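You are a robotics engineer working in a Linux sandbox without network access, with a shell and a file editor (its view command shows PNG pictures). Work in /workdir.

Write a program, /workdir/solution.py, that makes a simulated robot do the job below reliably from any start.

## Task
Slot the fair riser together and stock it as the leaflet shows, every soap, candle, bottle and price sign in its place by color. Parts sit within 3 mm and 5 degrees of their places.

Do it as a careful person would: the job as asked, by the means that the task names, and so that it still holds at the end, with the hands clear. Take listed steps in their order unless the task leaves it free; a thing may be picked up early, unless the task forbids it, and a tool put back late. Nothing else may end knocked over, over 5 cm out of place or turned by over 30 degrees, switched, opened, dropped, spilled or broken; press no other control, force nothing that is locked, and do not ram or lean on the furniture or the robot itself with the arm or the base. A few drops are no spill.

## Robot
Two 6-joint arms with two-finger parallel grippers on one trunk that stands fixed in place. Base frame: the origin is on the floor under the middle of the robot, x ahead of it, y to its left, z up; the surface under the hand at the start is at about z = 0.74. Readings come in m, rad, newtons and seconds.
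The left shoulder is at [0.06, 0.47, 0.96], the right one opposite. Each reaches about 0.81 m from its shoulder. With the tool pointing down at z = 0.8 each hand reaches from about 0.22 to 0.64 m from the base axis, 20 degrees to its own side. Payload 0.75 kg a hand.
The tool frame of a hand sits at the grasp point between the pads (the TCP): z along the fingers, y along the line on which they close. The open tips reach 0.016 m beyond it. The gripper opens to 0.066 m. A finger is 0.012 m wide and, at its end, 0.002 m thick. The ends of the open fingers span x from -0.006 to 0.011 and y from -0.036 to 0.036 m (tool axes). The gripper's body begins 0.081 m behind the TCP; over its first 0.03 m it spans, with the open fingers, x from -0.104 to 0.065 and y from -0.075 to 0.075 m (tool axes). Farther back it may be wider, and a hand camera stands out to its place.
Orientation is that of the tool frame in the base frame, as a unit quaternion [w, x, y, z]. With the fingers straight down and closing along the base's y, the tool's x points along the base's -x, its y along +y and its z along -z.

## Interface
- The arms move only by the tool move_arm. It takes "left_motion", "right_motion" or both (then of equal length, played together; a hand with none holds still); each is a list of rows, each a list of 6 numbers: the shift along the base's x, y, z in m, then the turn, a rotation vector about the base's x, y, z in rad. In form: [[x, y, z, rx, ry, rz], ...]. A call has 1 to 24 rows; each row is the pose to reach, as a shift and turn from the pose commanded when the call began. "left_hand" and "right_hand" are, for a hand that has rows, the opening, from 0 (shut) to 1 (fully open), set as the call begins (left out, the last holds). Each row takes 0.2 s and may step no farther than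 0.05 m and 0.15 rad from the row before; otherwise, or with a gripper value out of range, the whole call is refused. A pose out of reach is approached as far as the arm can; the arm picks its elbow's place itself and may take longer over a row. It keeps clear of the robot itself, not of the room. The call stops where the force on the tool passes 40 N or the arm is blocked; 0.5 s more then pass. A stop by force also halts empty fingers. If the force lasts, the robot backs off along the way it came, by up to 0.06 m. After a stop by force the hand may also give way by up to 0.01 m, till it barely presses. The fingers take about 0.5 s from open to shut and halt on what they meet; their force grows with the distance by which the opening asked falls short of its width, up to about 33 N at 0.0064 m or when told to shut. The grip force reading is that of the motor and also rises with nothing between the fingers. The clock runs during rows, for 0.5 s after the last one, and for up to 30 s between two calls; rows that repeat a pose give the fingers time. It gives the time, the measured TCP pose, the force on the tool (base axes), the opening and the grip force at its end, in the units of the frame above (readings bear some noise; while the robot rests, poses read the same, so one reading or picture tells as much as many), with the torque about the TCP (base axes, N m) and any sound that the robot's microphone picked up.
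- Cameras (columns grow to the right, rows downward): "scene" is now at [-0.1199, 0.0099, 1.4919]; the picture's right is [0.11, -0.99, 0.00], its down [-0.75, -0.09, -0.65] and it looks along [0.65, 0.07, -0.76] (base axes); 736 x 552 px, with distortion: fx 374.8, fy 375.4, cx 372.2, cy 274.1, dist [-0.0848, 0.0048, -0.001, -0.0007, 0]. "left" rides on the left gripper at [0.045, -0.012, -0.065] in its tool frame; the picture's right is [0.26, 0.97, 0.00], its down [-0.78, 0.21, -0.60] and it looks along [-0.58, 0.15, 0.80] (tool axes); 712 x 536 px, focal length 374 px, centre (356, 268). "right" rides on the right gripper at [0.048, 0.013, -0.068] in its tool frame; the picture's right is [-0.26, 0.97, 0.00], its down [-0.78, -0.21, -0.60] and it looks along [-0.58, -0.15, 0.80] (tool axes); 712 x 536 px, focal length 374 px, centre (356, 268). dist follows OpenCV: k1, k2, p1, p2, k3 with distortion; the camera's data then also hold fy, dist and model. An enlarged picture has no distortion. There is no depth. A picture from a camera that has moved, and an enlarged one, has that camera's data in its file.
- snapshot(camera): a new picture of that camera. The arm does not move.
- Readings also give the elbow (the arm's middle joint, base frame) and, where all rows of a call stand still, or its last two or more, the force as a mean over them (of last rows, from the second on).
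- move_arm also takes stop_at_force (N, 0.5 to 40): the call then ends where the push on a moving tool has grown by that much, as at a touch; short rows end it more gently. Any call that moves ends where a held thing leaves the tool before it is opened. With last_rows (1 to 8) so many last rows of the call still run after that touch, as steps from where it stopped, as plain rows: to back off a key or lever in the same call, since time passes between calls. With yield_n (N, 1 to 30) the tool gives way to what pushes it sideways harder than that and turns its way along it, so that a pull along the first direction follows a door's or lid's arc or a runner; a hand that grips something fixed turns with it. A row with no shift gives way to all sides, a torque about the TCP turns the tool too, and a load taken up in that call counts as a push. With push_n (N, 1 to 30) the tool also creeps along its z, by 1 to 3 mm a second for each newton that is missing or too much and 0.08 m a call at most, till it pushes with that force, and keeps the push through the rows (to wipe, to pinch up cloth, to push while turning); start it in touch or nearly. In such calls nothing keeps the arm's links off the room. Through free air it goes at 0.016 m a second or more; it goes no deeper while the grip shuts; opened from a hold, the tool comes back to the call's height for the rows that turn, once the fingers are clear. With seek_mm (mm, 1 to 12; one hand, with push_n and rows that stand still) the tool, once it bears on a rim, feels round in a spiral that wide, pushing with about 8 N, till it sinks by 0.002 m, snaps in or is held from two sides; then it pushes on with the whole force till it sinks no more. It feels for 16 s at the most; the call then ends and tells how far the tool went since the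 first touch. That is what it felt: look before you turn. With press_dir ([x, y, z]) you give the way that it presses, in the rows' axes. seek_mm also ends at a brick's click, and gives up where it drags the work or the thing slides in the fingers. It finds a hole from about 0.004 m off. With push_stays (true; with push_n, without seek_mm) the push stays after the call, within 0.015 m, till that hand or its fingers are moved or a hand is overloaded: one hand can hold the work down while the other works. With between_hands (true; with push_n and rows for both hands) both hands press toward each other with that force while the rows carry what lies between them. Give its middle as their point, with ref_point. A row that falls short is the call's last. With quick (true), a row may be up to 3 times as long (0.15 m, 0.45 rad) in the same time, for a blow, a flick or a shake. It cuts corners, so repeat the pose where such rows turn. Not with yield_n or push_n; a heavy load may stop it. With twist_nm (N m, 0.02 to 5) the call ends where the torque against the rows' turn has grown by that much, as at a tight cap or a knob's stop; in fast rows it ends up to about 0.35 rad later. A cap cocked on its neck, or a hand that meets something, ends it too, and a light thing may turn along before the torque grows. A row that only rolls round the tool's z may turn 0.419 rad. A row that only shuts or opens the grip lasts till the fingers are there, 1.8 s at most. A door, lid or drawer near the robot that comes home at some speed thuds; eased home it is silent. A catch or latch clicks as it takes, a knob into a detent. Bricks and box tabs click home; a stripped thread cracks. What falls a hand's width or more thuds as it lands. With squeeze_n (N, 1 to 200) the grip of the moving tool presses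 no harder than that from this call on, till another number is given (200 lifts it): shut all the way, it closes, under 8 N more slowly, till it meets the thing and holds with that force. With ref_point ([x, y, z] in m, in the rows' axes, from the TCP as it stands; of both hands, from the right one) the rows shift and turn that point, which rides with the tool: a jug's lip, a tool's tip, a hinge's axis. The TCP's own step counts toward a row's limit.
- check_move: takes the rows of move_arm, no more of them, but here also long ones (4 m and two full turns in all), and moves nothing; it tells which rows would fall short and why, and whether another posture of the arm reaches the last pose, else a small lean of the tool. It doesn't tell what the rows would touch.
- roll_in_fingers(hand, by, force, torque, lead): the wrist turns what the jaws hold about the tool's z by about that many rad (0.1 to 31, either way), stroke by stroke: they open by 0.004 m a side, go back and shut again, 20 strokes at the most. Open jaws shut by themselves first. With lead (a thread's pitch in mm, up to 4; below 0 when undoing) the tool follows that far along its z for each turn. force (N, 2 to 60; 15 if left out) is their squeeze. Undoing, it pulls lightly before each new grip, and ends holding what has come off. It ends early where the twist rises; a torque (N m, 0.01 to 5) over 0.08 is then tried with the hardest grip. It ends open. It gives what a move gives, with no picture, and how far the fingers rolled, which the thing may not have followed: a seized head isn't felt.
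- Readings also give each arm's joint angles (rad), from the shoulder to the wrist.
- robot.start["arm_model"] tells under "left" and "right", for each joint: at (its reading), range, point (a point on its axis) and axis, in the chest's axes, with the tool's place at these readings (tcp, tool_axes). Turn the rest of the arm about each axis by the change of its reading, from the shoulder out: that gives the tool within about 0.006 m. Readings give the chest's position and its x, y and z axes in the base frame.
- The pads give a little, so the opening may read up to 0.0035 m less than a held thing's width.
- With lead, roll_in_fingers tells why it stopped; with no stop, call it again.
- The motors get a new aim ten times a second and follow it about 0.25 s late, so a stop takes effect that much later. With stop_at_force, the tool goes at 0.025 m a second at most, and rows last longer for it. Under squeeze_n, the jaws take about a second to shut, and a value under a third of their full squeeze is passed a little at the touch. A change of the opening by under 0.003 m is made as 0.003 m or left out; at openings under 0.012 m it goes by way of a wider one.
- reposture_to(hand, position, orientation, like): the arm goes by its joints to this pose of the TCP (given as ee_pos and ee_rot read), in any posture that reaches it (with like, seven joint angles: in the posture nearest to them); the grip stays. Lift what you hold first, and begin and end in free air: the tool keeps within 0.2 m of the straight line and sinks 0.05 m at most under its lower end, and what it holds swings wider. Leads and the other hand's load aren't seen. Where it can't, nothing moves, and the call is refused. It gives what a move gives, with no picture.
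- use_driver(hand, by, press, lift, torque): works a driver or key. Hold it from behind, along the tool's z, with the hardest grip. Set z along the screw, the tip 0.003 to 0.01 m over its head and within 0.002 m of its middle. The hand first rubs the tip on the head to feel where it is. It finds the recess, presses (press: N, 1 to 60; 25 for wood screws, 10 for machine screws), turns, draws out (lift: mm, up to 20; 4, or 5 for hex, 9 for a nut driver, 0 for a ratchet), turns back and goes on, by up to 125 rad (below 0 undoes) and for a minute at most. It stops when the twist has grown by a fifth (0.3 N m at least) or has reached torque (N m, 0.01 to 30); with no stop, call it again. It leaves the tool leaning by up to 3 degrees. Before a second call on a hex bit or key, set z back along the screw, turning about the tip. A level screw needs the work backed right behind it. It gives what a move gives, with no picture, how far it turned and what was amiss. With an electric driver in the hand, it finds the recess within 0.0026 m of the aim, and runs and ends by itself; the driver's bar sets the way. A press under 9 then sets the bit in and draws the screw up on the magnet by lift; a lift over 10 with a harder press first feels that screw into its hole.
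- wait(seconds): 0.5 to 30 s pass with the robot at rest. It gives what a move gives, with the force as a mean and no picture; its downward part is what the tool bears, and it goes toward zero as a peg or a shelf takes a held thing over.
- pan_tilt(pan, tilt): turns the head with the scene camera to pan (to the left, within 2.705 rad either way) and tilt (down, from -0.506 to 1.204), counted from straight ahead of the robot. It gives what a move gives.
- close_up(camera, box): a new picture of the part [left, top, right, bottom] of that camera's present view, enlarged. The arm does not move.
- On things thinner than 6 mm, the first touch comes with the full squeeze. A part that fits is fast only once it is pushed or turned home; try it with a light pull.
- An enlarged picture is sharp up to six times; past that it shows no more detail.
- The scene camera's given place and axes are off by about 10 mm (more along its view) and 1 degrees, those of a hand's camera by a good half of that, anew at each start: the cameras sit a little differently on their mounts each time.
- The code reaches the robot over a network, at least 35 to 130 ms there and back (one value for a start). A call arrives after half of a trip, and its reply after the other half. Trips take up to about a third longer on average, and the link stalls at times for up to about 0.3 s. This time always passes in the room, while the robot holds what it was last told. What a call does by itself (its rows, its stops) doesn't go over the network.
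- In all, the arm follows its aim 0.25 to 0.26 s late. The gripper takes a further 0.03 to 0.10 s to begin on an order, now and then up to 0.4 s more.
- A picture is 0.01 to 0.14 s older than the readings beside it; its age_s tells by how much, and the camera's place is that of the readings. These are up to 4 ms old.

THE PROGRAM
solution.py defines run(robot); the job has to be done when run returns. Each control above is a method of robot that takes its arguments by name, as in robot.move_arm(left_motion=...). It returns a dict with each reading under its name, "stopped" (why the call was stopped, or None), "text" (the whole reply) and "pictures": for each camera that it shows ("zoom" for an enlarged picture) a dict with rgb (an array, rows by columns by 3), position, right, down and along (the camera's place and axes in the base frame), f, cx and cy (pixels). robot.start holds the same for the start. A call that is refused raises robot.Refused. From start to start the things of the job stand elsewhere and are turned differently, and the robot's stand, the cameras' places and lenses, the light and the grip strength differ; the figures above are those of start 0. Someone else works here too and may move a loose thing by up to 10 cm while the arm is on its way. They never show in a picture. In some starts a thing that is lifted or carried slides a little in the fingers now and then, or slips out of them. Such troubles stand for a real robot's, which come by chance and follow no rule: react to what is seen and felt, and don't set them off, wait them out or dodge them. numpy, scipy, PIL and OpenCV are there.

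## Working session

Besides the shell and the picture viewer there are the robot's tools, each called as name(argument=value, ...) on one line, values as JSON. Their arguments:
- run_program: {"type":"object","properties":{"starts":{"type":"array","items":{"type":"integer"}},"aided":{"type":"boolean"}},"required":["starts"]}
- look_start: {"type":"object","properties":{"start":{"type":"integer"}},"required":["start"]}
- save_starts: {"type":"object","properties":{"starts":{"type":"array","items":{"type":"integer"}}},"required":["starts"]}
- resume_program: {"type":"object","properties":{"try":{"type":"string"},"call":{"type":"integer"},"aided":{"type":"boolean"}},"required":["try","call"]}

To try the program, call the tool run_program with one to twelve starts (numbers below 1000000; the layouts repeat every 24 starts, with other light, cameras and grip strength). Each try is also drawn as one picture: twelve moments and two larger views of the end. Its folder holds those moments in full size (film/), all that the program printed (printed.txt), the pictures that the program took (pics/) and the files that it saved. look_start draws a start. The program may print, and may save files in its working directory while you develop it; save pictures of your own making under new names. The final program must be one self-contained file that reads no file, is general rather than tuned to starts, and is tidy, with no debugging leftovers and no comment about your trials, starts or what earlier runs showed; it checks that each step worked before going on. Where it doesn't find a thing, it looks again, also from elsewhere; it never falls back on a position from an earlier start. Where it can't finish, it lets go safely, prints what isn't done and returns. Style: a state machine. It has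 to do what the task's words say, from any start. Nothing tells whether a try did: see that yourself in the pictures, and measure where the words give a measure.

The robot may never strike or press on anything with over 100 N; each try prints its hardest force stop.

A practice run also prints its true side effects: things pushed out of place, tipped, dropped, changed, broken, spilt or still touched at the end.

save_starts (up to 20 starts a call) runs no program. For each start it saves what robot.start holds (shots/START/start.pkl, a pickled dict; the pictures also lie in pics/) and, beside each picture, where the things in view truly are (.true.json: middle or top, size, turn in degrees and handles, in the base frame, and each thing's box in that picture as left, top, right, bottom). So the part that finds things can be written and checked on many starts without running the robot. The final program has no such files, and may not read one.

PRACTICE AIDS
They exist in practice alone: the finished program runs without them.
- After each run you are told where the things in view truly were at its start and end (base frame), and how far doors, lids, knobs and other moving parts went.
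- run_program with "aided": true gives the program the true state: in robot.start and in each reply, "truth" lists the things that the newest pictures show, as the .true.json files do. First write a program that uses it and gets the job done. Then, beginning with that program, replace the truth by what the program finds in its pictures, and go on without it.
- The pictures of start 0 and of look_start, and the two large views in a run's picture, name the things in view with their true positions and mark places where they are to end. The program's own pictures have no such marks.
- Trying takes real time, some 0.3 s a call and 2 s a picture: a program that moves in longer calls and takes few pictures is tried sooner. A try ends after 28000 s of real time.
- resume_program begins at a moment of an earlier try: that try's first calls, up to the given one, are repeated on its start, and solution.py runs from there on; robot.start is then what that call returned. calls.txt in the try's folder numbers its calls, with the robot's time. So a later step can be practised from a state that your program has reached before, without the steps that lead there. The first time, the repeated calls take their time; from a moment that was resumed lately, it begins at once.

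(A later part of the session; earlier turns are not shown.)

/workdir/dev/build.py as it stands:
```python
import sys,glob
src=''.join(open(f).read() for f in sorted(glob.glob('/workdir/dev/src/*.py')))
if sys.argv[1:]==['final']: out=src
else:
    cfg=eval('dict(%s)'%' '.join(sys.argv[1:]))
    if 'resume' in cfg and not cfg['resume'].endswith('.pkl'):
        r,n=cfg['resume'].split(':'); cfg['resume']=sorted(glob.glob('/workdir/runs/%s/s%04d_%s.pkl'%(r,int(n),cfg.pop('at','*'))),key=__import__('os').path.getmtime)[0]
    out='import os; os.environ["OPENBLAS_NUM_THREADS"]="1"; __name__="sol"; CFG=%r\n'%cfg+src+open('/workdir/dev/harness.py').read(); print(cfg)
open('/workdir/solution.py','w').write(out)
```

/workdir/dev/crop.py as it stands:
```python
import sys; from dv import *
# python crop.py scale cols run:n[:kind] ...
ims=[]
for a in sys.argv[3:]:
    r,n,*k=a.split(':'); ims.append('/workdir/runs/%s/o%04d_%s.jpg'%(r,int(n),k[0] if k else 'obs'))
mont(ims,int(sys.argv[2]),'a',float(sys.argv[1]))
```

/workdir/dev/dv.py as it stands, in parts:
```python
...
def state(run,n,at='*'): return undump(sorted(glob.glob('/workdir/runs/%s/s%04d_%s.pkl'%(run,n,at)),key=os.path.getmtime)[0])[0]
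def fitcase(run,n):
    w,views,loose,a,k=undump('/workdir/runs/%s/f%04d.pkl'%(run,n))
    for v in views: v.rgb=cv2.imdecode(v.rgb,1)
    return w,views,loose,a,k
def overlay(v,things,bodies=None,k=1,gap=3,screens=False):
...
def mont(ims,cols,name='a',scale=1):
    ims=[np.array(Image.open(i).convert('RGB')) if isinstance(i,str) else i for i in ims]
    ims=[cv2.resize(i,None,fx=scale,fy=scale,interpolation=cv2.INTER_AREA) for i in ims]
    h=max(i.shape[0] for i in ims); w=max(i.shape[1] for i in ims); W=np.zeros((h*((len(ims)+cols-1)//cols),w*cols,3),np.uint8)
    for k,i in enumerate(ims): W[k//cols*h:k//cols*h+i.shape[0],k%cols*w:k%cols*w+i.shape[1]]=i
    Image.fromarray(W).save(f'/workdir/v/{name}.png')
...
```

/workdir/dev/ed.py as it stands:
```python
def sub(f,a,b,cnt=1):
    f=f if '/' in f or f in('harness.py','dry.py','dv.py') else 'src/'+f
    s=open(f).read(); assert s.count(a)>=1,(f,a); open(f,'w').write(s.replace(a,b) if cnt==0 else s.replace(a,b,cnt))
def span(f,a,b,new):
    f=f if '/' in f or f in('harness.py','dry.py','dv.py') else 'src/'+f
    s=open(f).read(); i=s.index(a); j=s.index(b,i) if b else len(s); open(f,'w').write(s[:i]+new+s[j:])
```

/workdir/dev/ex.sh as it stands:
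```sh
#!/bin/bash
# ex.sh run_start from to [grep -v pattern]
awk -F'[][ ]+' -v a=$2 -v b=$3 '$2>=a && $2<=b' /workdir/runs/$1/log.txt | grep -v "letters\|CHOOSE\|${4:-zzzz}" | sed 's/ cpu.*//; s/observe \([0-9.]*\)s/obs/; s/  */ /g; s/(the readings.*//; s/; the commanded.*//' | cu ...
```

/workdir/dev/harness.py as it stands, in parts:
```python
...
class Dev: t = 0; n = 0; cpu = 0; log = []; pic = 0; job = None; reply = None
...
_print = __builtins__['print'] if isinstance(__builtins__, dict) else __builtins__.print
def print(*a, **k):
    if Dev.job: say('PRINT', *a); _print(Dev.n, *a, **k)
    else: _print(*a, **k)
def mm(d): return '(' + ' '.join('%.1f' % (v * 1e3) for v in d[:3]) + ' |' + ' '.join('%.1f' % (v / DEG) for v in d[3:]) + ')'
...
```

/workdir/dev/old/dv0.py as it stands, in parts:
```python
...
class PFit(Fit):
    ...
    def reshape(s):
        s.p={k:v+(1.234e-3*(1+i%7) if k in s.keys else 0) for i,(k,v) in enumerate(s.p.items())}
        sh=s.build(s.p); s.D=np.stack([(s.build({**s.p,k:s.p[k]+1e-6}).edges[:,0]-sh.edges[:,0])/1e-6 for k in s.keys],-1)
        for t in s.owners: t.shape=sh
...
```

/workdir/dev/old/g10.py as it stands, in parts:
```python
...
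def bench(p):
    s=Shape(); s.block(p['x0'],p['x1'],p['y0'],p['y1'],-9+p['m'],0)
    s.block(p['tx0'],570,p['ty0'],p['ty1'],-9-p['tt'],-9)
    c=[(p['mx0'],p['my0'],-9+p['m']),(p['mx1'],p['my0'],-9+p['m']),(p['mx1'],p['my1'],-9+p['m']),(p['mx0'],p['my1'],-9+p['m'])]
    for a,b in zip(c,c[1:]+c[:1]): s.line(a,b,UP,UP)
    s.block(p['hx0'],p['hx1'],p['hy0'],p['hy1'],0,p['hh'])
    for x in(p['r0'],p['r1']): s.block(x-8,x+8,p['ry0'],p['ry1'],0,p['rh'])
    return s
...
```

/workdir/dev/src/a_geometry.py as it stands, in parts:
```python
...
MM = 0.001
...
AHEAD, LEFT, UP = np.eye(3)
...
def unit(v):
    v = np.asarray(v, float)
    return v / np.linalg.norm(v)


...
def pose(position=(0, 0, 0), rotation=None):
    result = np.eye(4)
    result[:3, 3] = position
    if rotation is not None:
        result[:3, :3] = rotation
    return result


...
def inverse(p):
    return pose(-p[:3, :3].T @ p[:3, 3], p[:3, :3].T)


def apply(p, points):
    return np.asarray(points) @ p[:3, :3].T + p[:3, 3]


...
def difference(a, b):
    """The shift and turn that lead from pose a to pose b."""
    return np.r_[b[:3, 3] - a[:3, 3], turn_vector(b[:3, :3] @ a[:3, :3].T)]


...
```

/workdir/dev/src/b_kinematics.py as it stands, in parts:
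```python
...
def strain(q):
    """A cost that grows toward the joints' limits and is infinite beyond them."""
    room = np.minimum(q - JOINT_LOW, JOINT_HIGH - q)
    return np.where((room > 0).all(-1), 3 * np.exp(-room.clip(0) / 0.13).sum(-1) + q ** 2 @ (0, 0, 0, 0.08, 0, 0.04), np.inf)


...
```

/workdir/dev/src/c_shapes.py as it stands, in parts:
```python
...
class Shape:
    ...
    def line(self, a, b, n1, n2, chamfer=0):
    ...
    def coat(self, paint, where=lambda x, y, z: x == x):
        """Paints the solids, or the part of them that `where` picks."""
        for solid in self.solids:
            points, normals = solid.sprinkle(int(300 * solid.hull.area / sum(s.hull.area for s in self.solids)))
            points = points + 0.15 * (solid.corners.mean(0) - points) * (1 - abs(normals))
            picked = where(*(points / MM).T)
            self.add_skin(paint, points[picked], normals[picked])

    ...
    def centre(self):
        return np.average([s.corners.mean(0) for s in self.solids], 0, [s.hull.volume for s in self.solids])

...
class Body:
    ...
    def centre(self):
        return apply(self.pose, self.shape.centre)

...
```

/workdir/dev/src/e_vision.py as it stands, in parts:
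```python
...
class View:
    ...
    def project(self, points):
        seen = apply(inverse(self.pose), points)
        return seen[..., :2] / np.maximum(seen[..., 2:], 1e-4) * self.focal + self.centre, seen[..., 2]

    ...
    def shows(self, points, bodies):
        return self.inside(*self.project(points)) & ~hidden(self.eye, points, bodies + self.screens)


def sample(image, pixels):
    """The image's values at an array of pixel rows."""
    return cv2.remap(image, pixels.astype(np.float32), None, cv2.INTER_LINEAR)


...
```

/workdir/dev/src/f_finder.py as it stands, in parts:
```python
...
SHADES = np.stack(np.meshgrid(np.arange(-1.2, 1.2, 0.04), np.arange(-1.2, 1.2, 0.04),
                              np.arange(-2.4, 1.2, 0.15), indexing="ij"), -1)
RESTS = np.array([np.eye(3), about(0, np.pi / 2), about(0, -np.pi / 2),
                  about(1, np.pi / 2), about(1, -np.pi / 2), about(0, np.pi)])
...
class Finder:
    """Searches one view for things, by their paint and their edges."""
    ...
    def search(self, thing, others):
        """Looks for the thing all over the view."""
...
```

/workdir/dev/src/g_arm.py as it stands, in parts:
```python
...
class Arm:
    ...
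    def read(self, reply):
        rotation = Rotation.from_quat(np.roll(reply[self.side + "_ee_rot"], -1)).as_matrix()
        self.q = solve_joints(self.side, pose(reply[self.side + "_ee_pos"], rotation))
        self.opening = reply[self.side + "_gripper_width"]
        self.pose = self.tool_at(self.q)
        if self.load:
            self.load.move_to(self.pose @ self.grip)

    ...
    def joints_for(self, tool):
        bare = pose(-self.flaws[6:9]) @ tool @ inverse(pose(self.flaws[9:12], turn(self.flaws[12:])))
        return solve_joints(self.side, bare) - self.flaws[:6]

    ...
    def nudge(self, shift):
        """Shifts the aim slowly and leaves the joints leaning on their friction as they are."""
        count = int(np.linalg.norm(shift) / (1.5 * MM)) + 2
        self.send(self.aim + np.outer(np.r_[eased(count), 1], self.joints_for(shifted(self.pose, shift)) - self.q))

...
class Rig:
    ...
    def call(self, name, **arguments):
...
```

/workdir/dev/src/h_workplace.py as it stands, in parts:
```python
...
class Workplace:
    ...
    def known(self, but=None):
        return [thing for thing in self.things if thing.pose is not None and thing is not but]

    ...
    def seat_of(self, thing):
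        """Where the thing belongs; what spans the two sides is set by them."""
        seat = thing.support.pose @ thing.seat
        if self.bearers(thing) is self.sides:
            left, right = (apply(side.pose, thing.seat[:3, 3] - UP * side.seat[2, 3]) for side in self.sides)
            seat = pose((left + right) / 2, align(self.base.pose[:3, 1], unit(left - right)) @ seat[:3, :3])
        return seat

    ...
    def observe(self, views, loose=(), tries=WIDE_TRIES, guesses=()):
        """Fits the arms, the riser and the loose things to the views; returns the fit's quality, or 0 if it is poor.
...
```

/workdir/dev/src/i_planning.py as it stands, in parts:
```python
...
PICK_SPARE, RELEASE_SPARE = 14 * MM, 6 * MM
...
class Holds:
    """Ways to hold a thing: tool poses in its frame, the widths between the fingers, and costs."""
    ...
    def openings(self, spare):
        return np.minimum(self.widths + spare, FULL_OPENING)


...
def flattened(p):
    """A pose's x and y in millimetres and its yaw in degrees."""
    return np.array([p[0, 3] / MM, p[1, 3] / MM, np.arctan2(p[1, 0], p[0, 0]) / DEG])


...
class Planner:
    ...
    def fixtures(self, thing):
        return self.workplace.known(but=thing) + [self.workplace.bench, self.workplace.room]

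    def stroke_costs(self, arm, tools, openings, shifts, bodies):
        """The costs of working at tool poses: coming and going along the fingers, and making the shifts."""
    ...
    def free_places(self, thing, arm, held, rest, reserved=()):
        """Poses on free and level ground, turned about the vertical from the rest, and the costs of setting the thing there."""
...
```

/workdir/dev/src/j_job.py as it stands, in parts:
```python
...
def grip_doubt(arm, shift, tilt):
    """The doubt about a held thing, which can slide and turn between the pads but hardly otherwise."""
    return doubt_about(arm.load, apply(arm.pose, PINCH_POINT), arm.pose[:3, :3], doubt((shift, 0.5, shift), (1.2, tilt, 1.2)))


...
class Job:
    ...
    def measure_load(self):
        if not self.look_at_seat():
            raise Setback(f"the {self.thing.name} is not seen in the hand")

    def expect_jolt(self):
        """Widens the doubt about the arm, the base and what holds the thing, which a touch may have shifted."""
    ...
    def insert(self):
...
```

```bash
cd /workdir/dev; python - <<'E'
import sys; sys.path.insert(0,'/workdir/dev')
from dv import *
ims=[]
for n,vi in ((666,0),(677,0),(693,0),(710,0),(710,1)):
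    w,views,loose,a,k=fitcase('031_start28',n); v=views[vi]; w.observe(views,loose,*a,**k); t=loose[0]
    c=v.project(t.centre[None])[0][0]; r=int(0.04*v.focal/np.linalg.norm(t.centre-v.eye)); im=overlay(v,[t],w.known(),k=2)
    x,y=(2*c).astype(int); r*=2; im=np.pad(im,((r,r),(r,r),(0,0)))[y:y+2*r,x:x+2*r]; ims.append(cv2.resize(im,(330,330),interpolation=cv2.INTER_AREA))
mont(ims,5)
E
grep -n "def soap_shape" -A16 src/d_parts.py
```

```text
126:def soap_shape(colour):
127-    shape = Shape()
128-    shape.block(-23, 23, -10, 10, 0, 42, chamfer=1)
129-    shape.coat(colour, lambda x, y, z: abs(z - 21) > 7)
130-    shape.set_feet(-23, 23)
131-    upside_down = pose([0, 0, 0.042], about(0, np.pi))
132-    shape.symmetries = np.concatenate([HALF_TURNS, HALF_TURNS @ upside_down])
133-    shape.pinch([(0, 0, 21), (0, 0, 30), (-9, 0, 30), (9, 0, 30)], LEFT, 20)
134-    shape.pinch([(0, 0, 21), (0, 0, 30)], AHEAD, 46, 0.2)
135-    shape.pinch([(0, 0, 21)], UP, 42, 0.2)
136-    shape.stands_alone = True
137-    return shape
138-
139-
140-def candle_shape(colour):
141-    shape = Shape()
142-    shape.lathe([(0, 0, False), (21.2, 0, False), (22, 0.8, False), (22.1, 23.5, True), (22.1, 33.4, True),
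```

View /workdir/v/a.png

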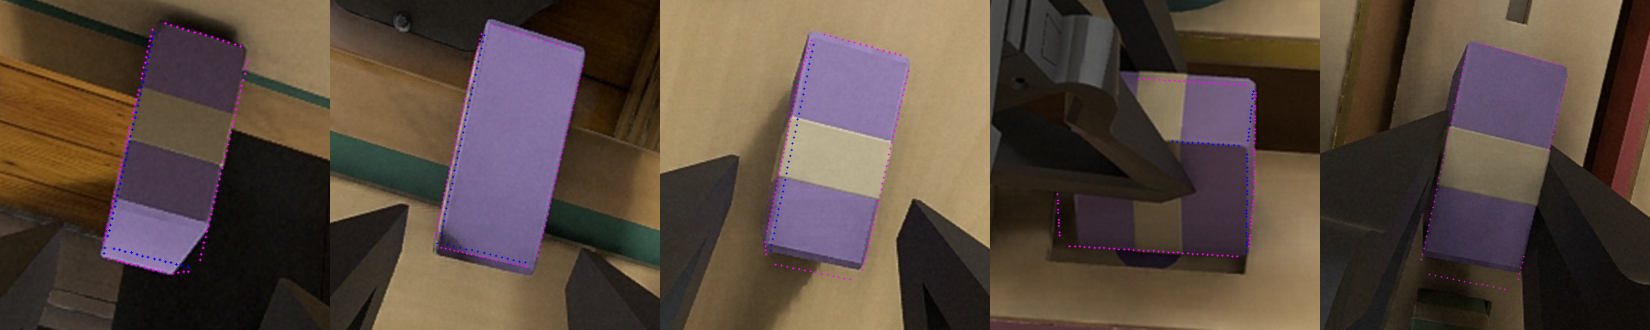

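```bash
cd /workdir/dev; sed -n '/^class Shape/,/^class Body/p' src/c_shapes.py; sed -n '60,125p;140,175p' src/d_parts.py
```

```text
class Shape:
    """What is known of a kind of thing: its edges, paint, solids and grips. Built in millimetres."""

    EDGE_STEP = 1.2

    def __init__(self):
        self.solids = []
        self.edges = np.zeros((0, 5, 3))
        self.edge_kind = np.zeros(0, int)
        self.edge_trust = np.zeros(0)
        self.skin = {}
        self.symmetries = np.eye(4)[None]
        self.pinches, self.walls = [], []
        self.feet = np.zeros((1, 3))
        self.rests = (0.6, 0.12, 0.12, 0.05, 0.05, 0.06)
        self.stands_alone = self.bears_things = self.is_round = False

    def add_edge(self, points, tangents, n1, n2, kind, trust=1.0, lift=0):
        """Edge samples: place, tangent, the two faces' normals and a probe just off the body."""
        probe = points + 1.2 * (n1 + n2) + lift * UP
        rows = np.stack(np.broadcast_arrays(points * MM, tangents, n1, n2, probe * MM), 1)
        self.edges = np.concatenate([self.edges, rows])
        self.edge_kind = np.r_[self.edge_kind, [kind] * len(rows)]
        self.edge_trust = np.r_[self.edge_trust, [trust] * len(rows)]

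    def line(self, a, b, n1, n2, chamfer=0):
        a, b = np.array(a, float), np.array(b, float)
        length = np.linalg.norm(b - a)
        count = max(1, int((length - 2 * chamfer - 1) / self.EDGE_STEP))
        along = (b - a) / length
        points = (a + b) / 2 + np.outer((np.arange(count) - (count - 1) / 2) * self.EDGE_STEP, along)
        trust = min(1, np.sqrt(30 / length))
        if not chamfer:
            return self.add_edge(points, along, n1, n2, SHARP, trust)
        bevel = unit(n1 + n2)
        self.add_edge(points - chamfer * n2, along, n1, bevel, OUTLINE, trust)
        self.add_edge(points - chamfer * n1, along, bevel, n2, OUTLINE, trust)
        self.add_edge(points - chamfer / 2 * (n1 + n2), along, n1, n2, INNER, trust / 4)

    def ring(self, x, y, z, radius, slopes, kind=SHARP, lift=0):
        """A level circle; slopes are the faces' normals, in degrees above the outward direction."""
        angle = np.linspace(0, 2 * np.pi, int(2 * np.pi * radius / self.EDGE_STEP), endpoint=False)
        out = np.c_[np.cos(angle), np.sin(angle), 0 * angle]
        n1, n2 = (out * np.cos(s * DEG) + UP * np.sin(s * DEG) for s in slopes)
        self.add_edge([x, y, z] + radius * out, np.cross(UP, out), n1, n2, kind, lift=lift)

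    def rim(self, x0, x1, y0, y1, z, hollow=True):
        """The rim of an oblong hole, or the outline of a flat patch."""
        ends = np.array([(x0, y0, z), (x1, y0, z), (x1, y1, z), (x0, y1, z)], float)
        for a, b in zip(ends, np.roll(ends, -1, 0)):
            self.line(a, b, UP, np.cross(UP, unit(b - a)) if hollow else UP)

    def solid(self, *bounds):
        self.solids.append(Solid(corners(*bounds)))

    def block(self, *bounds, chamfer=0):
        self.solid(*bounds)
        ends, axes = np.reshape(bounds, (3, 2)), np.eye(3)
        for i, j, k in ((0, 1, 2), (1, 2, 0), (2, 0, 1)):
            for s, t in itertools.product((0, 1), repeat=2):
                base = axes[j] * ends[j, s] + axes[k] * ends[k, t]
                self.line(base + axes[i] * ends[i, 0], base + axes[i] * ends[i, 1],
                          axes[j] * (2 * s - 1), axes[k] * (2 * t - 1), chamfer)

    def plate(self, thickness, top, bottom, chamfer=0.6):
        """An upright plate in the xz plane; top and bottom are steps: x, z, x, z, ..., x."""
        def steps(profile):
            return [np.array([profile[i + 2 * k], 0, profile[i + 1]], float)
                    for i in range(0, len(profile) - 1, 2) for k in (0, 1)]
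        outline = steps(top) + steps(bottom)[::-1]
        half = LEFT * thickness / 2
        for a, b, c in zip(outline, outline[1:] + outline[:1], outline[2:] + outline[:2]):
            out, out_next = np.cross(unit(b - a), LEFT), np.cross(unit(c - b), LEFT)
            for sign in (-1, 1):
                self.line(a + sign * half, b + sign * half, sign * LEFT, out, chamfer)
            if out_next @ (b - a) > 0:
                self.line(b - half, b + half, out, out_next, chamfer)
        self.rests = (0.3, 0.35, 0.35, 0, 0, 0)
        breaks = sorted(set(top[::2] + bottom[::2]))
        for x0, x1 in zip(breaks, breaks[1:]):
            z0, z1 = (p[1::2][np.searchsorted(p[::2], (x0 + x1) / 2) - 1] for p in (bottom, top))
            self.solid(x0, x1, -thickness / 2, thickness / 2, z0, z1)

    def lathe(self, profile):
        """A round body from (radius, z, whether a line shows there), listed from the foot up."""
        slopes = [np.arctan2(r0 - r1, z1 - z0) for (r0, z0, _), (r1, z1, _) in zip(profile, profile[1:])]
        for i, ((r0, z0, _), (r1, z1, lined)) in enumerate(zip(profile, profile[1:])):
            if i + 1 < len(slopes):
                self.ring(0, 0, z1, r1, np.array(slopes[i:i + 2]) / DEG, SHARP if lined else OUTLINE)
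            if z1 - z0 > 2:
                share = np.linspace(0, 1, int((z1 - z0) / self.EDGE_STEP) + 2)[1:-1, None]
                for angle in np.arange(0, 360, 7.5) * DEG:
                    a, b = (about(2, angle) @ [r, 0, z] for r, z in ((r0, z0), (r1, z1)))
                    n1, n2 = (about(2, angle + d * DEG) @ [np.cos(slopes[i]), 0, np.sin(slopes[i])]
                              for d in (-3.75, 3.75))
                    self.add_edge(a + share * (b - a), unit(b - a), n1, n2, OUTLINE)
        self.symmetries, self.is_round = np.array([place(yaw=yaw) for yaw in range(0, 360, 15)]), True

    def drum(self, *levels):
        """A round solid from (radius, z) pairs."""
        angles = (np.arange(12) + 0.5) * np.pi / 6
        self.solids.append(Solid([(r * np.cos(a), r * np.sin(a), z) for a in angles for r, z in levels]))

    def patch(self, paint, bounds, normal):
        """Paints a small flat area."""
        low, high = np.reshape(bounds, (3, 2)).T
        points = (low + np.random.default_rng(0).random((12, 3)) * (high - low)) * MM
        self.add_skin(paint, points, np.tile(normal, (12, 1)))

    def coat(self, paint, where=lambda x, y, z: x == x):
        """Paints the solids, or the part of them that `where` picks."""
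        for solid in self.solids:
            points, normals = solid.sprinkle(int(300 * solid.hull.area / sum(s.hull.area for s in self.solids)))
            points = points + 0.15 * (solid.corners.mean(0) - points) * (1 - abs(normals))
            picked = where(*(points / MM).T)
            self.add_skin(paint, points[picked], normals[picked])

    def add_skin(self, paint, points, normals):
        self.skin[paint] = np.concatenate([self.skin.get(paint, np.zeros((0, 2, 3))),
                                           np.stack([points, normals], 1)])

    def set_feet(self, x0, x1):
        """The two ends of what has to be in line with the seat."""
        self.feet = np.outer((x0, x1), AHEAD) * MM

    def pinch(self, places, axis, width, cost=0.0):
        """Places where the fingertips can close on the thing along an axis."""
        self.pinches += [(np.array(p) * MM, axis, width * MM, cost) for p in places]

    def wall(self, places, axis, width):
        """Places to pinch from above with a fingertip, or both, in a hollow."""
        self.walls += [(np.array(p) * MM, axis, width * MM) for p in places]

    @cached_property
    def corners(self):
        return np.vstack([solid.corners for solid in self.solids])

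    @cached_property
    def box(self):
        return corners(*np.c_[self.corners.min(0), self.corners.max(0)].ravel())

    @cached_property
    def centre(self):
        return np.average([s.corners.mean(0) for s in self.solids], 0, [s.hull.volume for s in self.solids])

    @cached_property
    def radius(self):
        return np.linalg.norm(self.corners - self.centre, axis=1).max()

    @cached_property
    def probes(self):
        """Points on the surface, for checking its distance from other things."""
        return np.vstack([solid.grid(20 * MM) for solid in self.solids])


class Body:

def side_shape():
    top = [-125, 36, -114.6, 23, -107.4, 36]
    for x, z in STEPS.values():
        top += [x - 32, z, x - 12, z + 12, x + 12, z]
    shape = Shape()
    shape.plate(8, top + [97.3, 225, 107.4, 203, 114.6, 225, 125], [-125, 11, -72.5, 0, 67.5, 11, 125])
    shape.coat("sage")
    shape.set_feet(-72.5, 67.5)
    shape.pinch([(1, 0, 70), (20, 0, 62), (-20, 0, 62), (45, 0, 100), (45, 0, 80), (65, 0, 105), (85, 0, 100),
                 (111, 0, 100), (111, 0, 70), (111, 0, 40), (111, 0, 140), (-45, 0, 30), (30, 0, 25)], LEFT, 8)
    for y in (-5.5, 0, 5.5):
        shape.pinch([(111, y, 128), (111, y, 150)], AHEAD, 27.7, 1.5)
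        shape.pinch([(x, y, z + 9) for x, z in STEPS.values()], AHEAD, 24, 2)
        shape.pinch([(-42, y, 21)], UP, 42, 2)
    return shape


def shelf_shape(goods):
    shape = Shape()
    shape.block(-155, 155, -29, 29, 0, 12)
    for x in (-136, 136):
        shape.rim(x - 4.6, x + 4.6, -12.6, 12.6, 12)
    shape.rim(SIGN_X - 22, SIGN_X + 22, -3.1, 3.1, 12)
    for x, colour in zip(POCKETS_X, COLOURS[goods]):
        if goods == "soap":
            shape.rim(x - 24.1, x + 24.1, -11.1, 11.1, 12)
        else:
            shape.ring(x, 0, 12, 23.35 if goods == "candle" else 19.35, (90, 180))
        shape.ring(x, 0, POCKET_FLOOR + 0.25, 8.5, (90, 90), lift=6)
        shape.patch(colour, (x - 5, x + 5, -5, 5, POCKET_FLOOR, POCKET_FLOOR), UP)
    shape.pinch([(x, 0, z) for x in (0, -15, 15, -30, 30, -45, 45, -65, 65) for z in (10, 2)], LEFT, 58)
    shape.pinch([(x, 0, 10) for x in (-85, 85, -105, 105, -125, 125)], LEFT, 58)
    shape.pinch([(x, y, 6) for x in (0, -63, 63) for y in (-20, 20)], UP, 12, 2)
    shape.wall([(0, 0, 15)], AHEAD, {"soap": 15, "candle": 17.5, "bottle": 25.5}[goods])
    shape.set_feet(-136, 136)
    shape.rests = (0.8, 0.07, 0.07, 0, 0, 0.06)
    shape.stands_alone = shape.bears_things = True
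    return shape


def board_shape(paint, height, notch):
    """The rail or the header: a long board with two notches below."""
    shape = Shape()
    shape.plate(6, [-155, height, 155], [-155, 0, -140.6, notch, -131.4, 0, 131.4, notch, 140.6, 0, 155])
    shape.coat(paint)
    shape.set_feet(-136, 136)
    along = (0, -20, 20, -40, 40, -70, 70)
    shape.pinch([(x, 0, z) for x in along for z in (height + 1, height - 7, 9)], LEFT, 6)
    shape.pinch([(x, y, height / 2) for x in along for y in (0, 6.5)], UP, height, 1)
    shape.symmetries = HALF_TURNS
    return shape


def sign_shape(colour):
    shape = Shape()
    shape.plate(5, [-21, 40, 21], [-21, 0, 21], 0.7)
    shape.coat(colour)
    shape.set_feet(-21, 21)
    shape.pinch([(x, 0, z) for x in (0, -13, 13) for z in (32, 20, 8)], LEFT, 5)
    shape.pinch([(0, y, z) for y in (0, 7) for z in (31, 22)], AHEAD, 42, 0.7)
    shape.pinch([(0, 0, 20), (0, 7, 20)], UP, 40, 0.7)
    shape.symmetries = HALF_TURNS
    return shape


def candle_shape(colour):
    shape = Shape()
    shape.lathe([(0, 0, False), (21.2, 0, False), (22, 0.8, False), (22.1, 23.5, True), (22.1, 33.4, True),
                 (21.5, 34, False), (16, 34, True), (0, 34, False)])
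    shape.drum((22.5, 0), (22.5, 34))
    shape.coat(colour, lambda x, y, z: (z < 21) | (np.hypot(x, y) < 13))
    shape.coat("tin", lambda x, y, z: (z > 33.9) & (np.hypot(x, y) > 16.5))
    shape.pinch([(0, 0, 17), (0, 0, 24)], LEFT, 44.4)
    shape.pinch([(0, 0, 17), (0, 10, 17)], UP, 34, 0.5)
    shape.stands_alone = True
    return shape


def bottle_shape(colour):
    shape = Shape()
    shape.lathe([(0, 0, False), (16.5, 0, False), (18, 1.5, False), (18, 41.5, False), (16, 45.5, False),
                 (13, 48.5, False), (11.9, 52, True), (12.5, 61.6, True), (0, 61.6, False)])
    shape.drum((18.4, 0), (18.4, 42), (13, 49))
    shape.drum((12.3, 49), (12.7, 61.6))
    shape.coat(colour, lambda x, y, z: z < 47)
    shape.pinch([(0, 0, 33), (0, 0, 24), (0, 0, 11)], LEFT, 36)
    shape.rests = (0.6, 0.1, 0.1, 0.1, 0.1, 0)
    shape.stands_alone = True
    return shape


def hand_shape(side):
    """The gripper's body, its two cameras and the wrist, in the tool frame."""
    shape = Shape()
    shape.solid(-22, 22, -75, 75, -104, -81)
    shape.solid(-31, 31, -40, 40, -104, -81)
    shape.solid(-42, 14, -19, 19, -140, -104)
    shape.solid(-75, -40, -19, 19, -141, -120)
    shape.solid(-116, -68, -24, 24, -143, -102)
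    shape.solid(31, 67, -17 + 12 * MIRROR[side], 17 + 12 * MIRROR[side], -102, -75)
    shape.drum((35, -200), (35, -140))
```

```bash
cd /workdir/dev; cat > tmp.py <<'E'
from dv import *
import re
out=[];tones=[]
for run in ('031_start33','031_start25','031_start40','031_start36','031_start42','031_start46'):
    L=open('/workdir/runs/%s/log.txt'%run).read().split('\n')
    for i,l in enumerate(L):
        if re.search(r'GRASP \w+ soap',l):
            n=int(l[1:5]); w,views,loose,a,k=fitcase(run,n); w.observe(views,loose,*a,**k); v=views[0]; t=loose[0]; f=Finder(v,w.bench,w.room,w.known())
            for nrm,p in ((AHEAD,(23,0)),(-AHEAD,(-23,0)),(LEFT,(0,10)),(-LEFT,(0,-10))):
                z=np.arange(5,37,0.1); P=apply(t.pose,np.c_[z*0+p[0],z*0+p[1],z]*MM); N=t.pose[:3,:3]@nrm
                if unit(v.eye-P[0])@N>0.4 and v.shows(P+MM*N,[]).all():
                    px=v.project(P)[0]; pr=sample(v.smooth,px[None])[0]; s=np.linalg.norm(np.diff(pr,axis=0),axis=1); s=np.convolve(s,np.ones(9),'same')
                    out.append((z[s[:160].argmax()],z[160+s[160:].argmax()])); c,r=px[160].astype(int); tones.append(SHADES.reshape(-1,3)[f.shades[r,c]])
print(np.array(out).T.round(1)); print(np.array(tones).T.round(2))
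E
python tmp.py
```

```text
[[15.7 14.3 15.6 16. ]
 [27.  26.  26.8 27.5]]
[[ 0.04  0.04  0.08  0.04]
 [-0.12  0.04 -0.16 -0.04]
 [-0.9  -0.75 -1.2  -0.75]]
```

```bash
cd /workdir/dev; python - <<'E'
from ed import *
sub('d_parts.py','''    shape.coat(colour, lambda x, y, z: abs(z - 21) > 7)
''','''    for z, (x, y) in itertools.product((15.2, 26.8), ((23, 10), (-23, -10))):
        shape.line((x, y, z), (-x, y, z), *[np.sign(y) * LEFT] * 2)
        shape.line((x, y, z), (x, -y, z), *[np.sign(x) * AHEAD] * 2)
    shape.coat(colour, lambda x, y, z: abs(z - 21) > 7)
''')
E
W=150 bash ex.sh 031_start45 142 204 "settle\|nudge" | grep -v "right side\|to seat\|move r" | head -40; python crop.py 0.5 2 031_start45:153:seek 031_start45:191:obs
```

```text
[ 142 225] obs q0.60 n12 S:0.81/822 key 0.89/322 l:0.79/470 key 0.88/326 soap shelf(-0.3 -0.1 0.6 |-0.1 0.1 -0.1) left side(-0.5 0.2 -0.1 |-1.0 -0.0 -
[ 142 225] ALIGN soap shelf left 
[ 142 225] PUT_AWAY soap shelf left 
[ 142 225] SET_DOWN soap shelf left 
[ 144 236] move l 7 (1.4 0.4 0.4 |0.1 -0.2 0.3) F [1.7, -0.8, 1.7] w 57.7
[ 145 238] move l 5 (0.4 -0.0 -0.8 |-0.1 0.3 0.2) F [-8.1, -1.9, 2.4] w 57.7
[ 148 244] move l 9 (-0.5 -0.2 1.4 |-0.4 -0.3 -0.1) F [-9.1, -5.9, 3.4] w 65.9
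[ 148 244] REVIEW soap shelf left 
[ 150 251] move l 5 (-1.0 1.0 1.0 |0.2 -0.1 -0.1) F [2.8, -0.6, -1.1] w 65.9
[ 153 251] obs q0.75 n1 S:0.80/1008 
[ 156 256] obs q0.75 n1 r:0.81/240 right(0.4 -0.1 -0.6 |-0.1 0.1 -0.1)
[ 156 256] seek risi 0.68
[ 156 256] pick ('right', 'cost 1.3', 'at [45. 0. 80.] z [ 0.71 0. -0.71] y [0. 1. 0.]') 0.0s
[ 187 296] obs q0.75 n1 S:0.84/995 
[ 187 296] PLAN soap shelf right 
[ 187 296] pick ('left', 'cost 1.4', 'at [0. 0. 2.] z [-0.26 0. -0.97] y [0. 1. 0.]') 0.0s
[ 187 296] APPROACH soap shelf left at [0. 0. 2.] z [-0.26 0. -0.97] y [0. 1. 0.]
[ 189 304] move l 5 (-0.5 -0.1 0.8 |0.0 0.1 0.2) F [-8.7, -4.7, 2.0] w 65.9
[ 191 305] obs q0.62 n12 l:0.84/352 key 0.89/285 soap shelf(-0.1 -0.6 0.7 |0.0 0.2 -0.8) left(-0.3 -0.9 0.4 |-0.4 0.2 -0.0)
[ 191 305] seek sosh 0.00 GONE
[ 191 305] PRINT approach: the soap shelf is not where it was
[ 191 305] RECOVER soap shelf left 
[ 191 305] REVIEW soap shelf left 
[ 192 311] move l 1 (0.7 0.1 -0.8 |0.1 0.3 -0.1) F [0.5, 0.2, -6.6] w 65.9
[ 195 311] obs q0.75 n1 S:0.83/952 
[ 195 311] seek sosh 0.00 GONE
[ 195 311] LOCATE soap shelf left 
[ 196 314] move l 1 (0.8 0.6 2.2 |0.1 -0.4 -0.1) F [0.5, -1.2, 5.8] w 65.9
[ 197 314] obs q0.75 n1 l:0.87/400 left(0.9 0.5 -0.6 |0.0 -0.1 0.1)
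[ 197 314] seek sosh 0.00 GONE
[ 198 316] move l 1 (1.2 -14.3 25.2 |-2.0 -3.6 -1.7) F [-7.2, -2.6, 30.4] w 65.9
[ 199 316] obs q0.75 n1 l:0.86/386 left(-0.1 -0.6 0.3 |0.0 -0.1 -0.1)
[ 199 316] seek sosh 0.00 GONE
[ 200 318] TEXT ['stops so far: 1, the hardest at 46 N', 'stopped in row 2 (left hand): the force on the tool passed its limit at 46 N 
[ 200 318] PRINT locate: the left arm stopped: stopped in row 2 (left hand): the force on the tool passed its limit at 46 N 
[ 200 318] RECOVER soap shelf left 
[ 200 318] REVIEW soap shelf left 
[ 201 320] TEXT ['stops so far: 1, the hardest at 46 N']
[ 201 320] move l 1 (6.7 4.3 -7.0 |0.7 1.6 1.0) F [0.2, 0.4, -6.9] w 65.9
[ 202 321] TEXT ['stops so far: 1, the hardest at 46 N']
```

View /workdir/v/a.png

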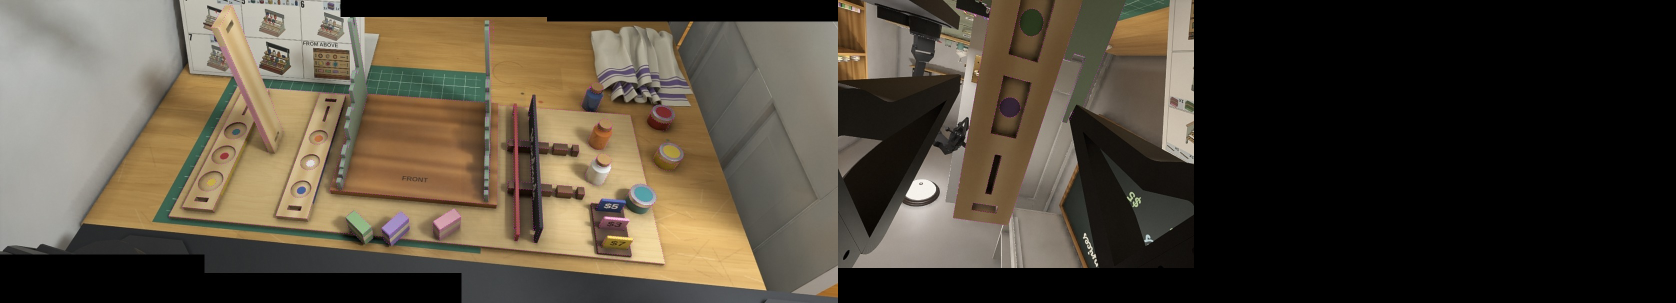

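```bash
cd /workdir/dev; cat > c1.py <<'E'
arm=job.arm; thing=job.thing
for i in range(CFG.get('nn',1)): arm.nudge(-UP*CFG.get('dz',8)*MM)
job.expect_jolt(); thing.doubt = grip_doubt(arm, 1.5, 2); job.measure_load(); p0=thing.pose; t0=Dev.t
r=job.rig.call('move_arm', **{arm.side+'_motion':[[0]*6]*3}, push_n=CFG.get('pn',6), seek_mm=CFG.get('sk',3), press_dir=[0,0,-1])
_print(mm(difference(job.workplace.seat_of(thing),p0)), '->', mm(difference(p0,thing.pose)), Dev.t-t0, [l for l in r['text'].split('\n') if not l.startswith(('right_','left_ee','chest','time','head','left joints','right joints','left_j','left_e'))])
job.expect_jolt(); thing.doubt = grip_doubt(arm, 1.5, 2); job.measure_load()
_print(mm(difference(job.workplace.seat_of(thing),thing.pose)))
name=None
E
python build.py "moves=1, fits=1, resume='031_start44:54', at='insert', code='/workdir/dev/c1.py'"
```

```text
{'moves': 1, 'fits': 1, 'resume': '/workdir/runs/031_start44/s0054_insert.pkl', 'code': '/workdir/dev/c1.py'}
```

resume_program(try="031_start44", call=54)

```text
start 44: the program ran to its end; ended at 102 s after 6 calls; force stops 0; side effects: riser side1 is still touched; picture: runs/032_start44/film.png
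truly, at the start (base frame, m): riser base middle [0.5, 0.196, 0.756], turned -90.0 degrees; stepped side middle [0.468, -0.064, 0.861], turned 0.0 degrees; stepped side middle [0.468, -0.101, 0.861], turned 0.0 degrees; front rail middle [0.465, 0.006, 0.762], turned 0.0 degrees; header sign middle [0.465, -0.028, 0.777], turned 0.0 degrees; soap shelf middle [0.465, 0.494, 0.755], turned 0.0 degrees; pink guest soap middle [0.303, 0.126, 0.77], turned 41.0 degrees; green guest soap middle [0.325, 0.281, 0.77], turned -90.0 degrees; purple guest soap middle [0.308, 0.213, 0.77], turned -97.0 degrees; pink price sign middle [0.349, -0.159, 0.771], turned -90.0 degrees; candle shelf middle [0.425, 0.654, 0.753], turned -158.0 degrees; yellow travel candle middle [0.509, -0.298, 0.757], turned -134.0 degrees; red travel candle middle [0.625, -0.298, 0.757], turned -54.0 degrees; teal travel candle middle [0.431, -0.283, 0.757], turned 90.0 degrees; yellow price sign middle [0.313, -0.159, 0.771], turned -90.0 degrees; bottle shelf middle [0.465, 0.406, 0.755], turned 0.0 degrees
truly, at the end (base frame, m): riser base middle [0.499, 0.196, 0.756], turned -90.0 degrees; stepped side middle [0.5, 0.33, 0.866], turned 0.0 degrees; stepped side middle [0.468, -0.101, 0.861], turned 0.0 degrees; front rail middle [0.465, 0.006, 0.762], turned 0.0 degrees; header sign middle [0.465, -0.028, 0.777], turned 0.0 degrees; soap shelf middle [0.465, 0.494, 0.755], turned 0.0 degrees; pink guest soap middle [0.303, 0.126, 0.77], turned 41.0 degrees; green guest soap middle [0.325, 0.281, 0.77], turned -90.0 degrees; purple guest soap middle [0.308, 0.213, 0.77], turned -97.0 degrees; pink price sign middle [0.349, -0.159, 0.771], turned -90.0 degrees; candle shelf middle [0.425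, 0.655, 0.753], turned -158.0 degrees; yellow travel candle middle [0.509, -0.298, 0.757], turned -134.0 degrees; red travel candle middle [0.625, -0.298, 0.757], turned -54.0 degrees; teal travel candle middle [0.431, -0.283, 0.757], turned 90.0 degrees; yellow price sign middle [0.313, -0.159, 0.771], turned -90.0 degrees; bottle shelf middle [0.465, 0.406, 0.755], turned 0.0 degrees
(0.6 -2.2 10.5 |-0.2 -0.0 -0.5) -> (0.5 0.8 -10.4 |0.1 -0.5 0.2) 10.099999999999994 ['left_contact_force: [2.9, -1.2, 0.9]', 'left_mean force: [-1.72, 1.55, 8.4]', 'left_ft_torque: [-0.03, 0.18, 0.08]', 'left_gripper_width: 0.0076', 'left_finger_force: 33.0', 'the left tool went since the first touch: [-0.0001, 0.0006, -0.0104]', 'stopped in row 3 (left hand): it sank and bears again, or is held from two sides; the commanded pose is now the measured one']
(0.6 -0.1 0.8 |0.8 -0.0 -0.0)
seated 0
```

```bash
cd /workdir/dev; python build.py "moves=1, fits=1, resume='031_start40:255', at='insert', code='/workdir/dev/c1.py', nn=3, dz=12"
```

```text
{'moves': 1, 'fits': 1, 'resume': '/workdir/runs/031_start40/s0255_insert.pkl', 'code': '/workdir/dev/c1.py', 'nn': 3, 'dz': 12}
```

resume_program(try="031_start40", call=255)

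```text
start 40: the program ran to its end; ended at 463 s after 8 calls; force stops 1, the hardest at 40 N; side effects: riser sign is still touched; riser sign does not stay where it was left; picture: runs/033_start40/film.png
truly, at the start (base frame, m): riser base middle [0.451, 0.157, 0.756], turned -90.0 degrees; stepped side middle [0.419, -0.103, 0.861], turned 0.0 degrees; stepped side middle [0.419, -0.14, 0.861], turned 0.0 degrees; front rail middle [0.416, -0.033, 0.762], turned 0.0 degrees; header sign middle [0.416, -0.067, 0.777], turned 0.0 degrees; soap shelf middle [0.417, 0.455, 0.755], turned 0.0 degrees; pink guest soap middle [0.277, 0.121, 0.77], turned 24.0 degrees; green guest soap middle [0.253, 0.29, 0.77], turned -131.0 degrees; purple guest soap middle [0.289, 0.175, 0.77], turned 89.0 degrees; pink price sign middle [0.3, -0.198, 0.771], turned -90.0 degrees; candle shelf middle [0.417, 0.543, 0.755], turned 0.0 degrees; yellow travel candle middle [0.434, -0.281, 0.766], turned -23.0 degrees; red travel candle middle [0.51, -0.28, 0.766], turned 15.0 degrees; teal travel candle middle [0.33, -0.269, 0.766], turned -37.0 degrees; yellow price sign middle [0.264, -0.198, 0.771], turned -90.0 degrees; bottle shelf middle [0.447, 0.366, 0.755], turned 1.0 degrees
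truly, at the end (base frame, m): riser base middle [0.45, 0.158, 0.756], turned -90.0 degrees; stepped side middle [0.451, 0.294, 0.865], turned -1.0 degrees; stepped side middle [0.45, 0.022, 0.865], turned 0.0 degrees; front rail middle [0.414, -0.031, 0.762], turned 0.0 degrees; header sign middle [0.56, 0.158, 0.975], turned -91.0 degrees; soap shelf middle [0.388, 0.159, 0.801], turned -90.0 degrees; pink guest soap middle [0.275, 0.124, 0.77], turned 24.0 degrees; green guest soap middle [0.252, 0.293, 0.77], turned -131.0 degrees; purple guest soap middle [0.287, 0.178, 0.77], turned 89.0 degrees; pink price sign middle [0.297, -0.196, 0.771], turned -90.0 degrees; candle shelf middle [0.451, 0.158, 0.837], turned -90.0 degrees; yellow travel candle middle [0.431, -0.279, 0.766], turned -23.0 degrees; red travel candle middle [0.507, -0.279, 0.766], turned 15.0 degrees; teal travel candle middle [0.327, -0.267, 0.766], turned -37.0 degrees; yellow price sign middle [0.261, -0.196, 0.771], turned -90.0 degrees; bottle shelf middle [0.516, 0.157, 0.873], turned -90.0 degrees
(-0.3 -0.8 14.6 |-2.5 0.1 -0.2) -> (2.8 0.1 -4.0 |-1.6 -2.4 1.7) 17.900000000000034 ['left_contact_force: [11.7, -0.4, 12.8]', 'left_mean force: [2.5, 1.55, 8.99]', 'left_ft_torque: [0.1, 0.21, -0.34]', 'left_gripper_width: 0.005', 'left_finger_force: 32.8', 'the left tool went since the first touch: [-0.0005, 0.0018, -0.0031]', 'stops so far: 1, the hardest at 40 N']
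(0.5 -0.9 11.0 |-3.8 -0.8 0.1)
seated 0
```

```bash
cd /workdir/dev; W=190 bash ex.sh 031_start40 232 254 "settle\|nudge\|to seat" | head -32; W=190 bash ex.sh 031_start31 168 177 "settle\|nudge\|to seat" | head -20
```

```text
[ 234 402] obs q0.75 n1 S:0.87/1133 
[ 234 402] PLAN header left 
[ 234 402] pick ('left', 'cost 2.7', 'at [20. 0. 57.] z [-0.71 0. -0.71] y [ 0. -1. 0.]') 0.1s
[ 234 402] APPROACH header left at [20. 0. 57.] z [-0.71 0. -0.71] y [ 0. -1. 0.]
[ 235 408] move l 1 (-1.6 -3.1 2.6 |-0.3 0.1 -0.4) F [-3.0, 7.5, 3.2] w 66.1
[ 237 409] obs q0.70 n1 l:0.71/500 key 0.77/30 header(0.0 0.1 0.0 |-0.0 0.0 -0.1) left(-0.4 -0.1 2.3 |-0.5 0.1 -0.1)
[ 238 411] move l 4 (1.7 0.4 0.8 |-0.3 -0.3 0.2) F [-4.6, 11.4, 2.9] w 20.0
[ 239 413] move l 5 (-0.1 0.7 -1.2 |0.2 -0.1 0.1) F [-5.0, 15.5, 3.9] w 20.0
[ 240 413] obs q0.59 n12 l:0.72/395 key 0.59/27 header(0.1 0.2 0.1 |-0.0 -0.0 -0.1)
[ 240 413] seek he 0.24 MOVED 6
[ 240 413] obs q0.67 n1 l:0.73/386 key 0.67/42 header(0.2 -0.0 0.1 |-0.1 -0.1 0.0)
[ 240 413] GRASP header left 
[ 241 416] move l 6 (0.1 0.5 -1.0 |0.5 -0.2 0.0) F [-1.7, 3.1, 4.5] w 20.0
[ 243 420] TEXT ['stops so far: 1, the hardest at 40 N', 'stopped in row 7 (left hand): the force on the tool passed its limit at 40 N 
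[ 243 420] PRINT grasp: the left arm stopped: stopped in row 7 (left hand): the force on the tool passed its limit at 40 N 
[ 243 420] RECOVER header left 
[ 244 422] TEXT ['stops so far: 1, the hardest at 40 N']
[ 244 422] move l 9 (4.0 -3.1 11.3 |-1.1 -0.9 -0.1) F [2.3, -3.8, -7.9] w 4.9
[ 245 423] TEXT ['stops so far: 1, the hardest at 40 N']
[ 245 423] INSPECT header left 
[ 247 423] obs q0.64 n1 S:0.84/416 key 0.88/13 l:0.65/423 key 0.80/35 header(2.0 -1.6 -1.6 |-0.2 -1.8 -0.3) left(0.2 -0.9 0.7 |-0.2 -0.1 -0.1) base(-0.3 1.1 -0.0 |-0.0 -0.0 -0.1)
[ 247 423] ROUTE header left 
[ 247 423] BRING header left 
[ 248 426] TEXT ['stops so far: 1, the hardest at 40 N']
[ 249 429] TEXT ['stops so far: 1, the hardest at 40 N']
[ 249 429] move l 5 (0.6 1.8 -2.0 |0.1 0.3 0.1) F [22.6, -6.6, 3.7] w 4.9
[ 251 429] obs q0.69 n1 S:0.84/571 key 0.85/137 l:0.73/173 key 0.67/42 header(1.5 2.8 -5.6 |0.8 -0.4 0.6) left(0.0 1.0 -3.7 |0.3 0.4 0.2)
[ 251 429] ALIGN header left 
[ 252 433] TEXT ['stops so far: 1, the hardest at 40 N']
[ 252 433] move l 13 (-0.1 -0.2 -0.2 |0.1 -0.0 0.2) F [23.0, -6.9, 4.0] w 4.9
[ 253 437] TEXT ['stops so far: 1, the hardest at 40 N']
[ 253 437] move l 13 (0.3 -0.6 -0.7 |0.2 -0.1 -0.1) F [24.1, -6.8, 3.7] w 4.9
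[ 168 282] base (-63.0 116.9 -0.0 |-0.3 0.0 -89.4) slip (-1.1 -0.1 -0.3 |0.1 -0.0 -0.0) T [-0.23, -0.26, 0.05]
[ 168 282] TOW base left 
[ 169 288] move l 21 (-1.3 4.0 -1.2 |0.7 0.4 -2.5) F [-7.5, 11.5, 6.8] w 15.5
[ 170 288] obs q0.80 n1 S:0.83/262 key 0.86/87 base(1.8 -1.2 -0.1 |-0.0 0.0 -1.0)
[ 170 288] base (-45.8 82.8 -0.1 |-0.0 0.0 -75.4) slip (1.1 -0.5 -1.2 |-0.2 0.8 5.5) T [0.0, -0.16, -0.44]
[ 170 288] TOW base left 
[ 171 293] move l 20 (-3.3 0.4 -1.9 |0.6 0.4 -2.7) F [-5.5, 7.5, 3.7] w 15.1
[ 172 293] obs q0.85 n1 S:0.86/334 key 0.90/69 base(-0.3 1.9 -0.0 |-0.0 -0.0 0.0)
[ 172 293] base (-24.1 53.3 -0.0 |-0.0 -0.0 -60.4) slip (1.7 -0.7 -1.9 |-0.1 0.8 4.3) T [0.26, 0.32, -0.33]
[ 172 293] TOW base left 
[ 173 298] move l 20 (-6.3 -3.2 -2.3 |0.3 0.3 -2.8) F [-13.6, 12.7, 4.3] w 14.8
[ 174 298] obs q0.80 n1 S:0.83/273 key 0.94/58 base(-3.6 3.5 -0.0 |-0.0 -0.0 1.3)
[ 174 298] base (-1.3 29.6 -0.0 |-0.0 -0.0 -44.0) slip (1.6 -1.0 -2.3 |-0.0 0.4 2.9) T [-0.31, -0.07, -0.33]
[ 174 298] TOW base left 
[ 175 302] TEXT ['stops so far: 1, the hardest at 40 N', 'stopped in row 12 (left hand): the force on the tool passed its limit at 40 N 
[ 175 302] PRINT tow: the left arm stopped: stopped in row 12 (left hand): the force on the tool passed its limit at 40 N 
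[ 175 302] RECOVER base left 
[ 176 303] TEXT ['stops so far: 1, the hardest at 40 N']
[ 177 305] TEXT ['stops so far: 1, the hardest at 40 N']
[ 177 305] move l 9 (2.0 -2.2 8.6 |-0.9 -1.0 0.3) F [2.2, -2.4, -7.9] w 23.0
```

```bash
cd /workdir/dev; cat > tmp.py <<'E'
from dv import *
job=state('031_start45',142,'put_away'); w=job.workplace; arm=job.arm; thing=job.thing; P=job.planner
held=Holds([inverse(arm.grip)], [arm.width], [0])
print([(t.name,flattened(inverse(w.bench.pose)@t.pose).round().tolist()) for t in w.things[3:6]])
for i in range(4):
    print([len(P.free_places(thing,arm,held,r)[0]) for r in RESTS])
old=state('031_start45',120,'grasp').thing.pose
print(flattened(inverse(w.bench.pose)@old), strain(arm.joints_for(old@held.tools)), P.stroke_costs(arm,old@held.tools,held.openings(PICK_SPARE),[UP*0.03],P.fixtures(thing)))
E
python tmp.py
```

```text
[('soap shelf', [-64.0, -2.0, -90.0]), ('candle shelf', [-35.0, 387.0, -0.0]), ('bottle shelf', [-35.0, 210.0, 0.0])]
[0, 0, 0, 76, 124, 0]
[0, 0, 0, 77, 113, 0]
[0, 0, 0, 83, 122, 0]
[0, 0, 0, 68, 119, 0]
[-35.29 298.37   0.  ] [0.07] [inf]
```

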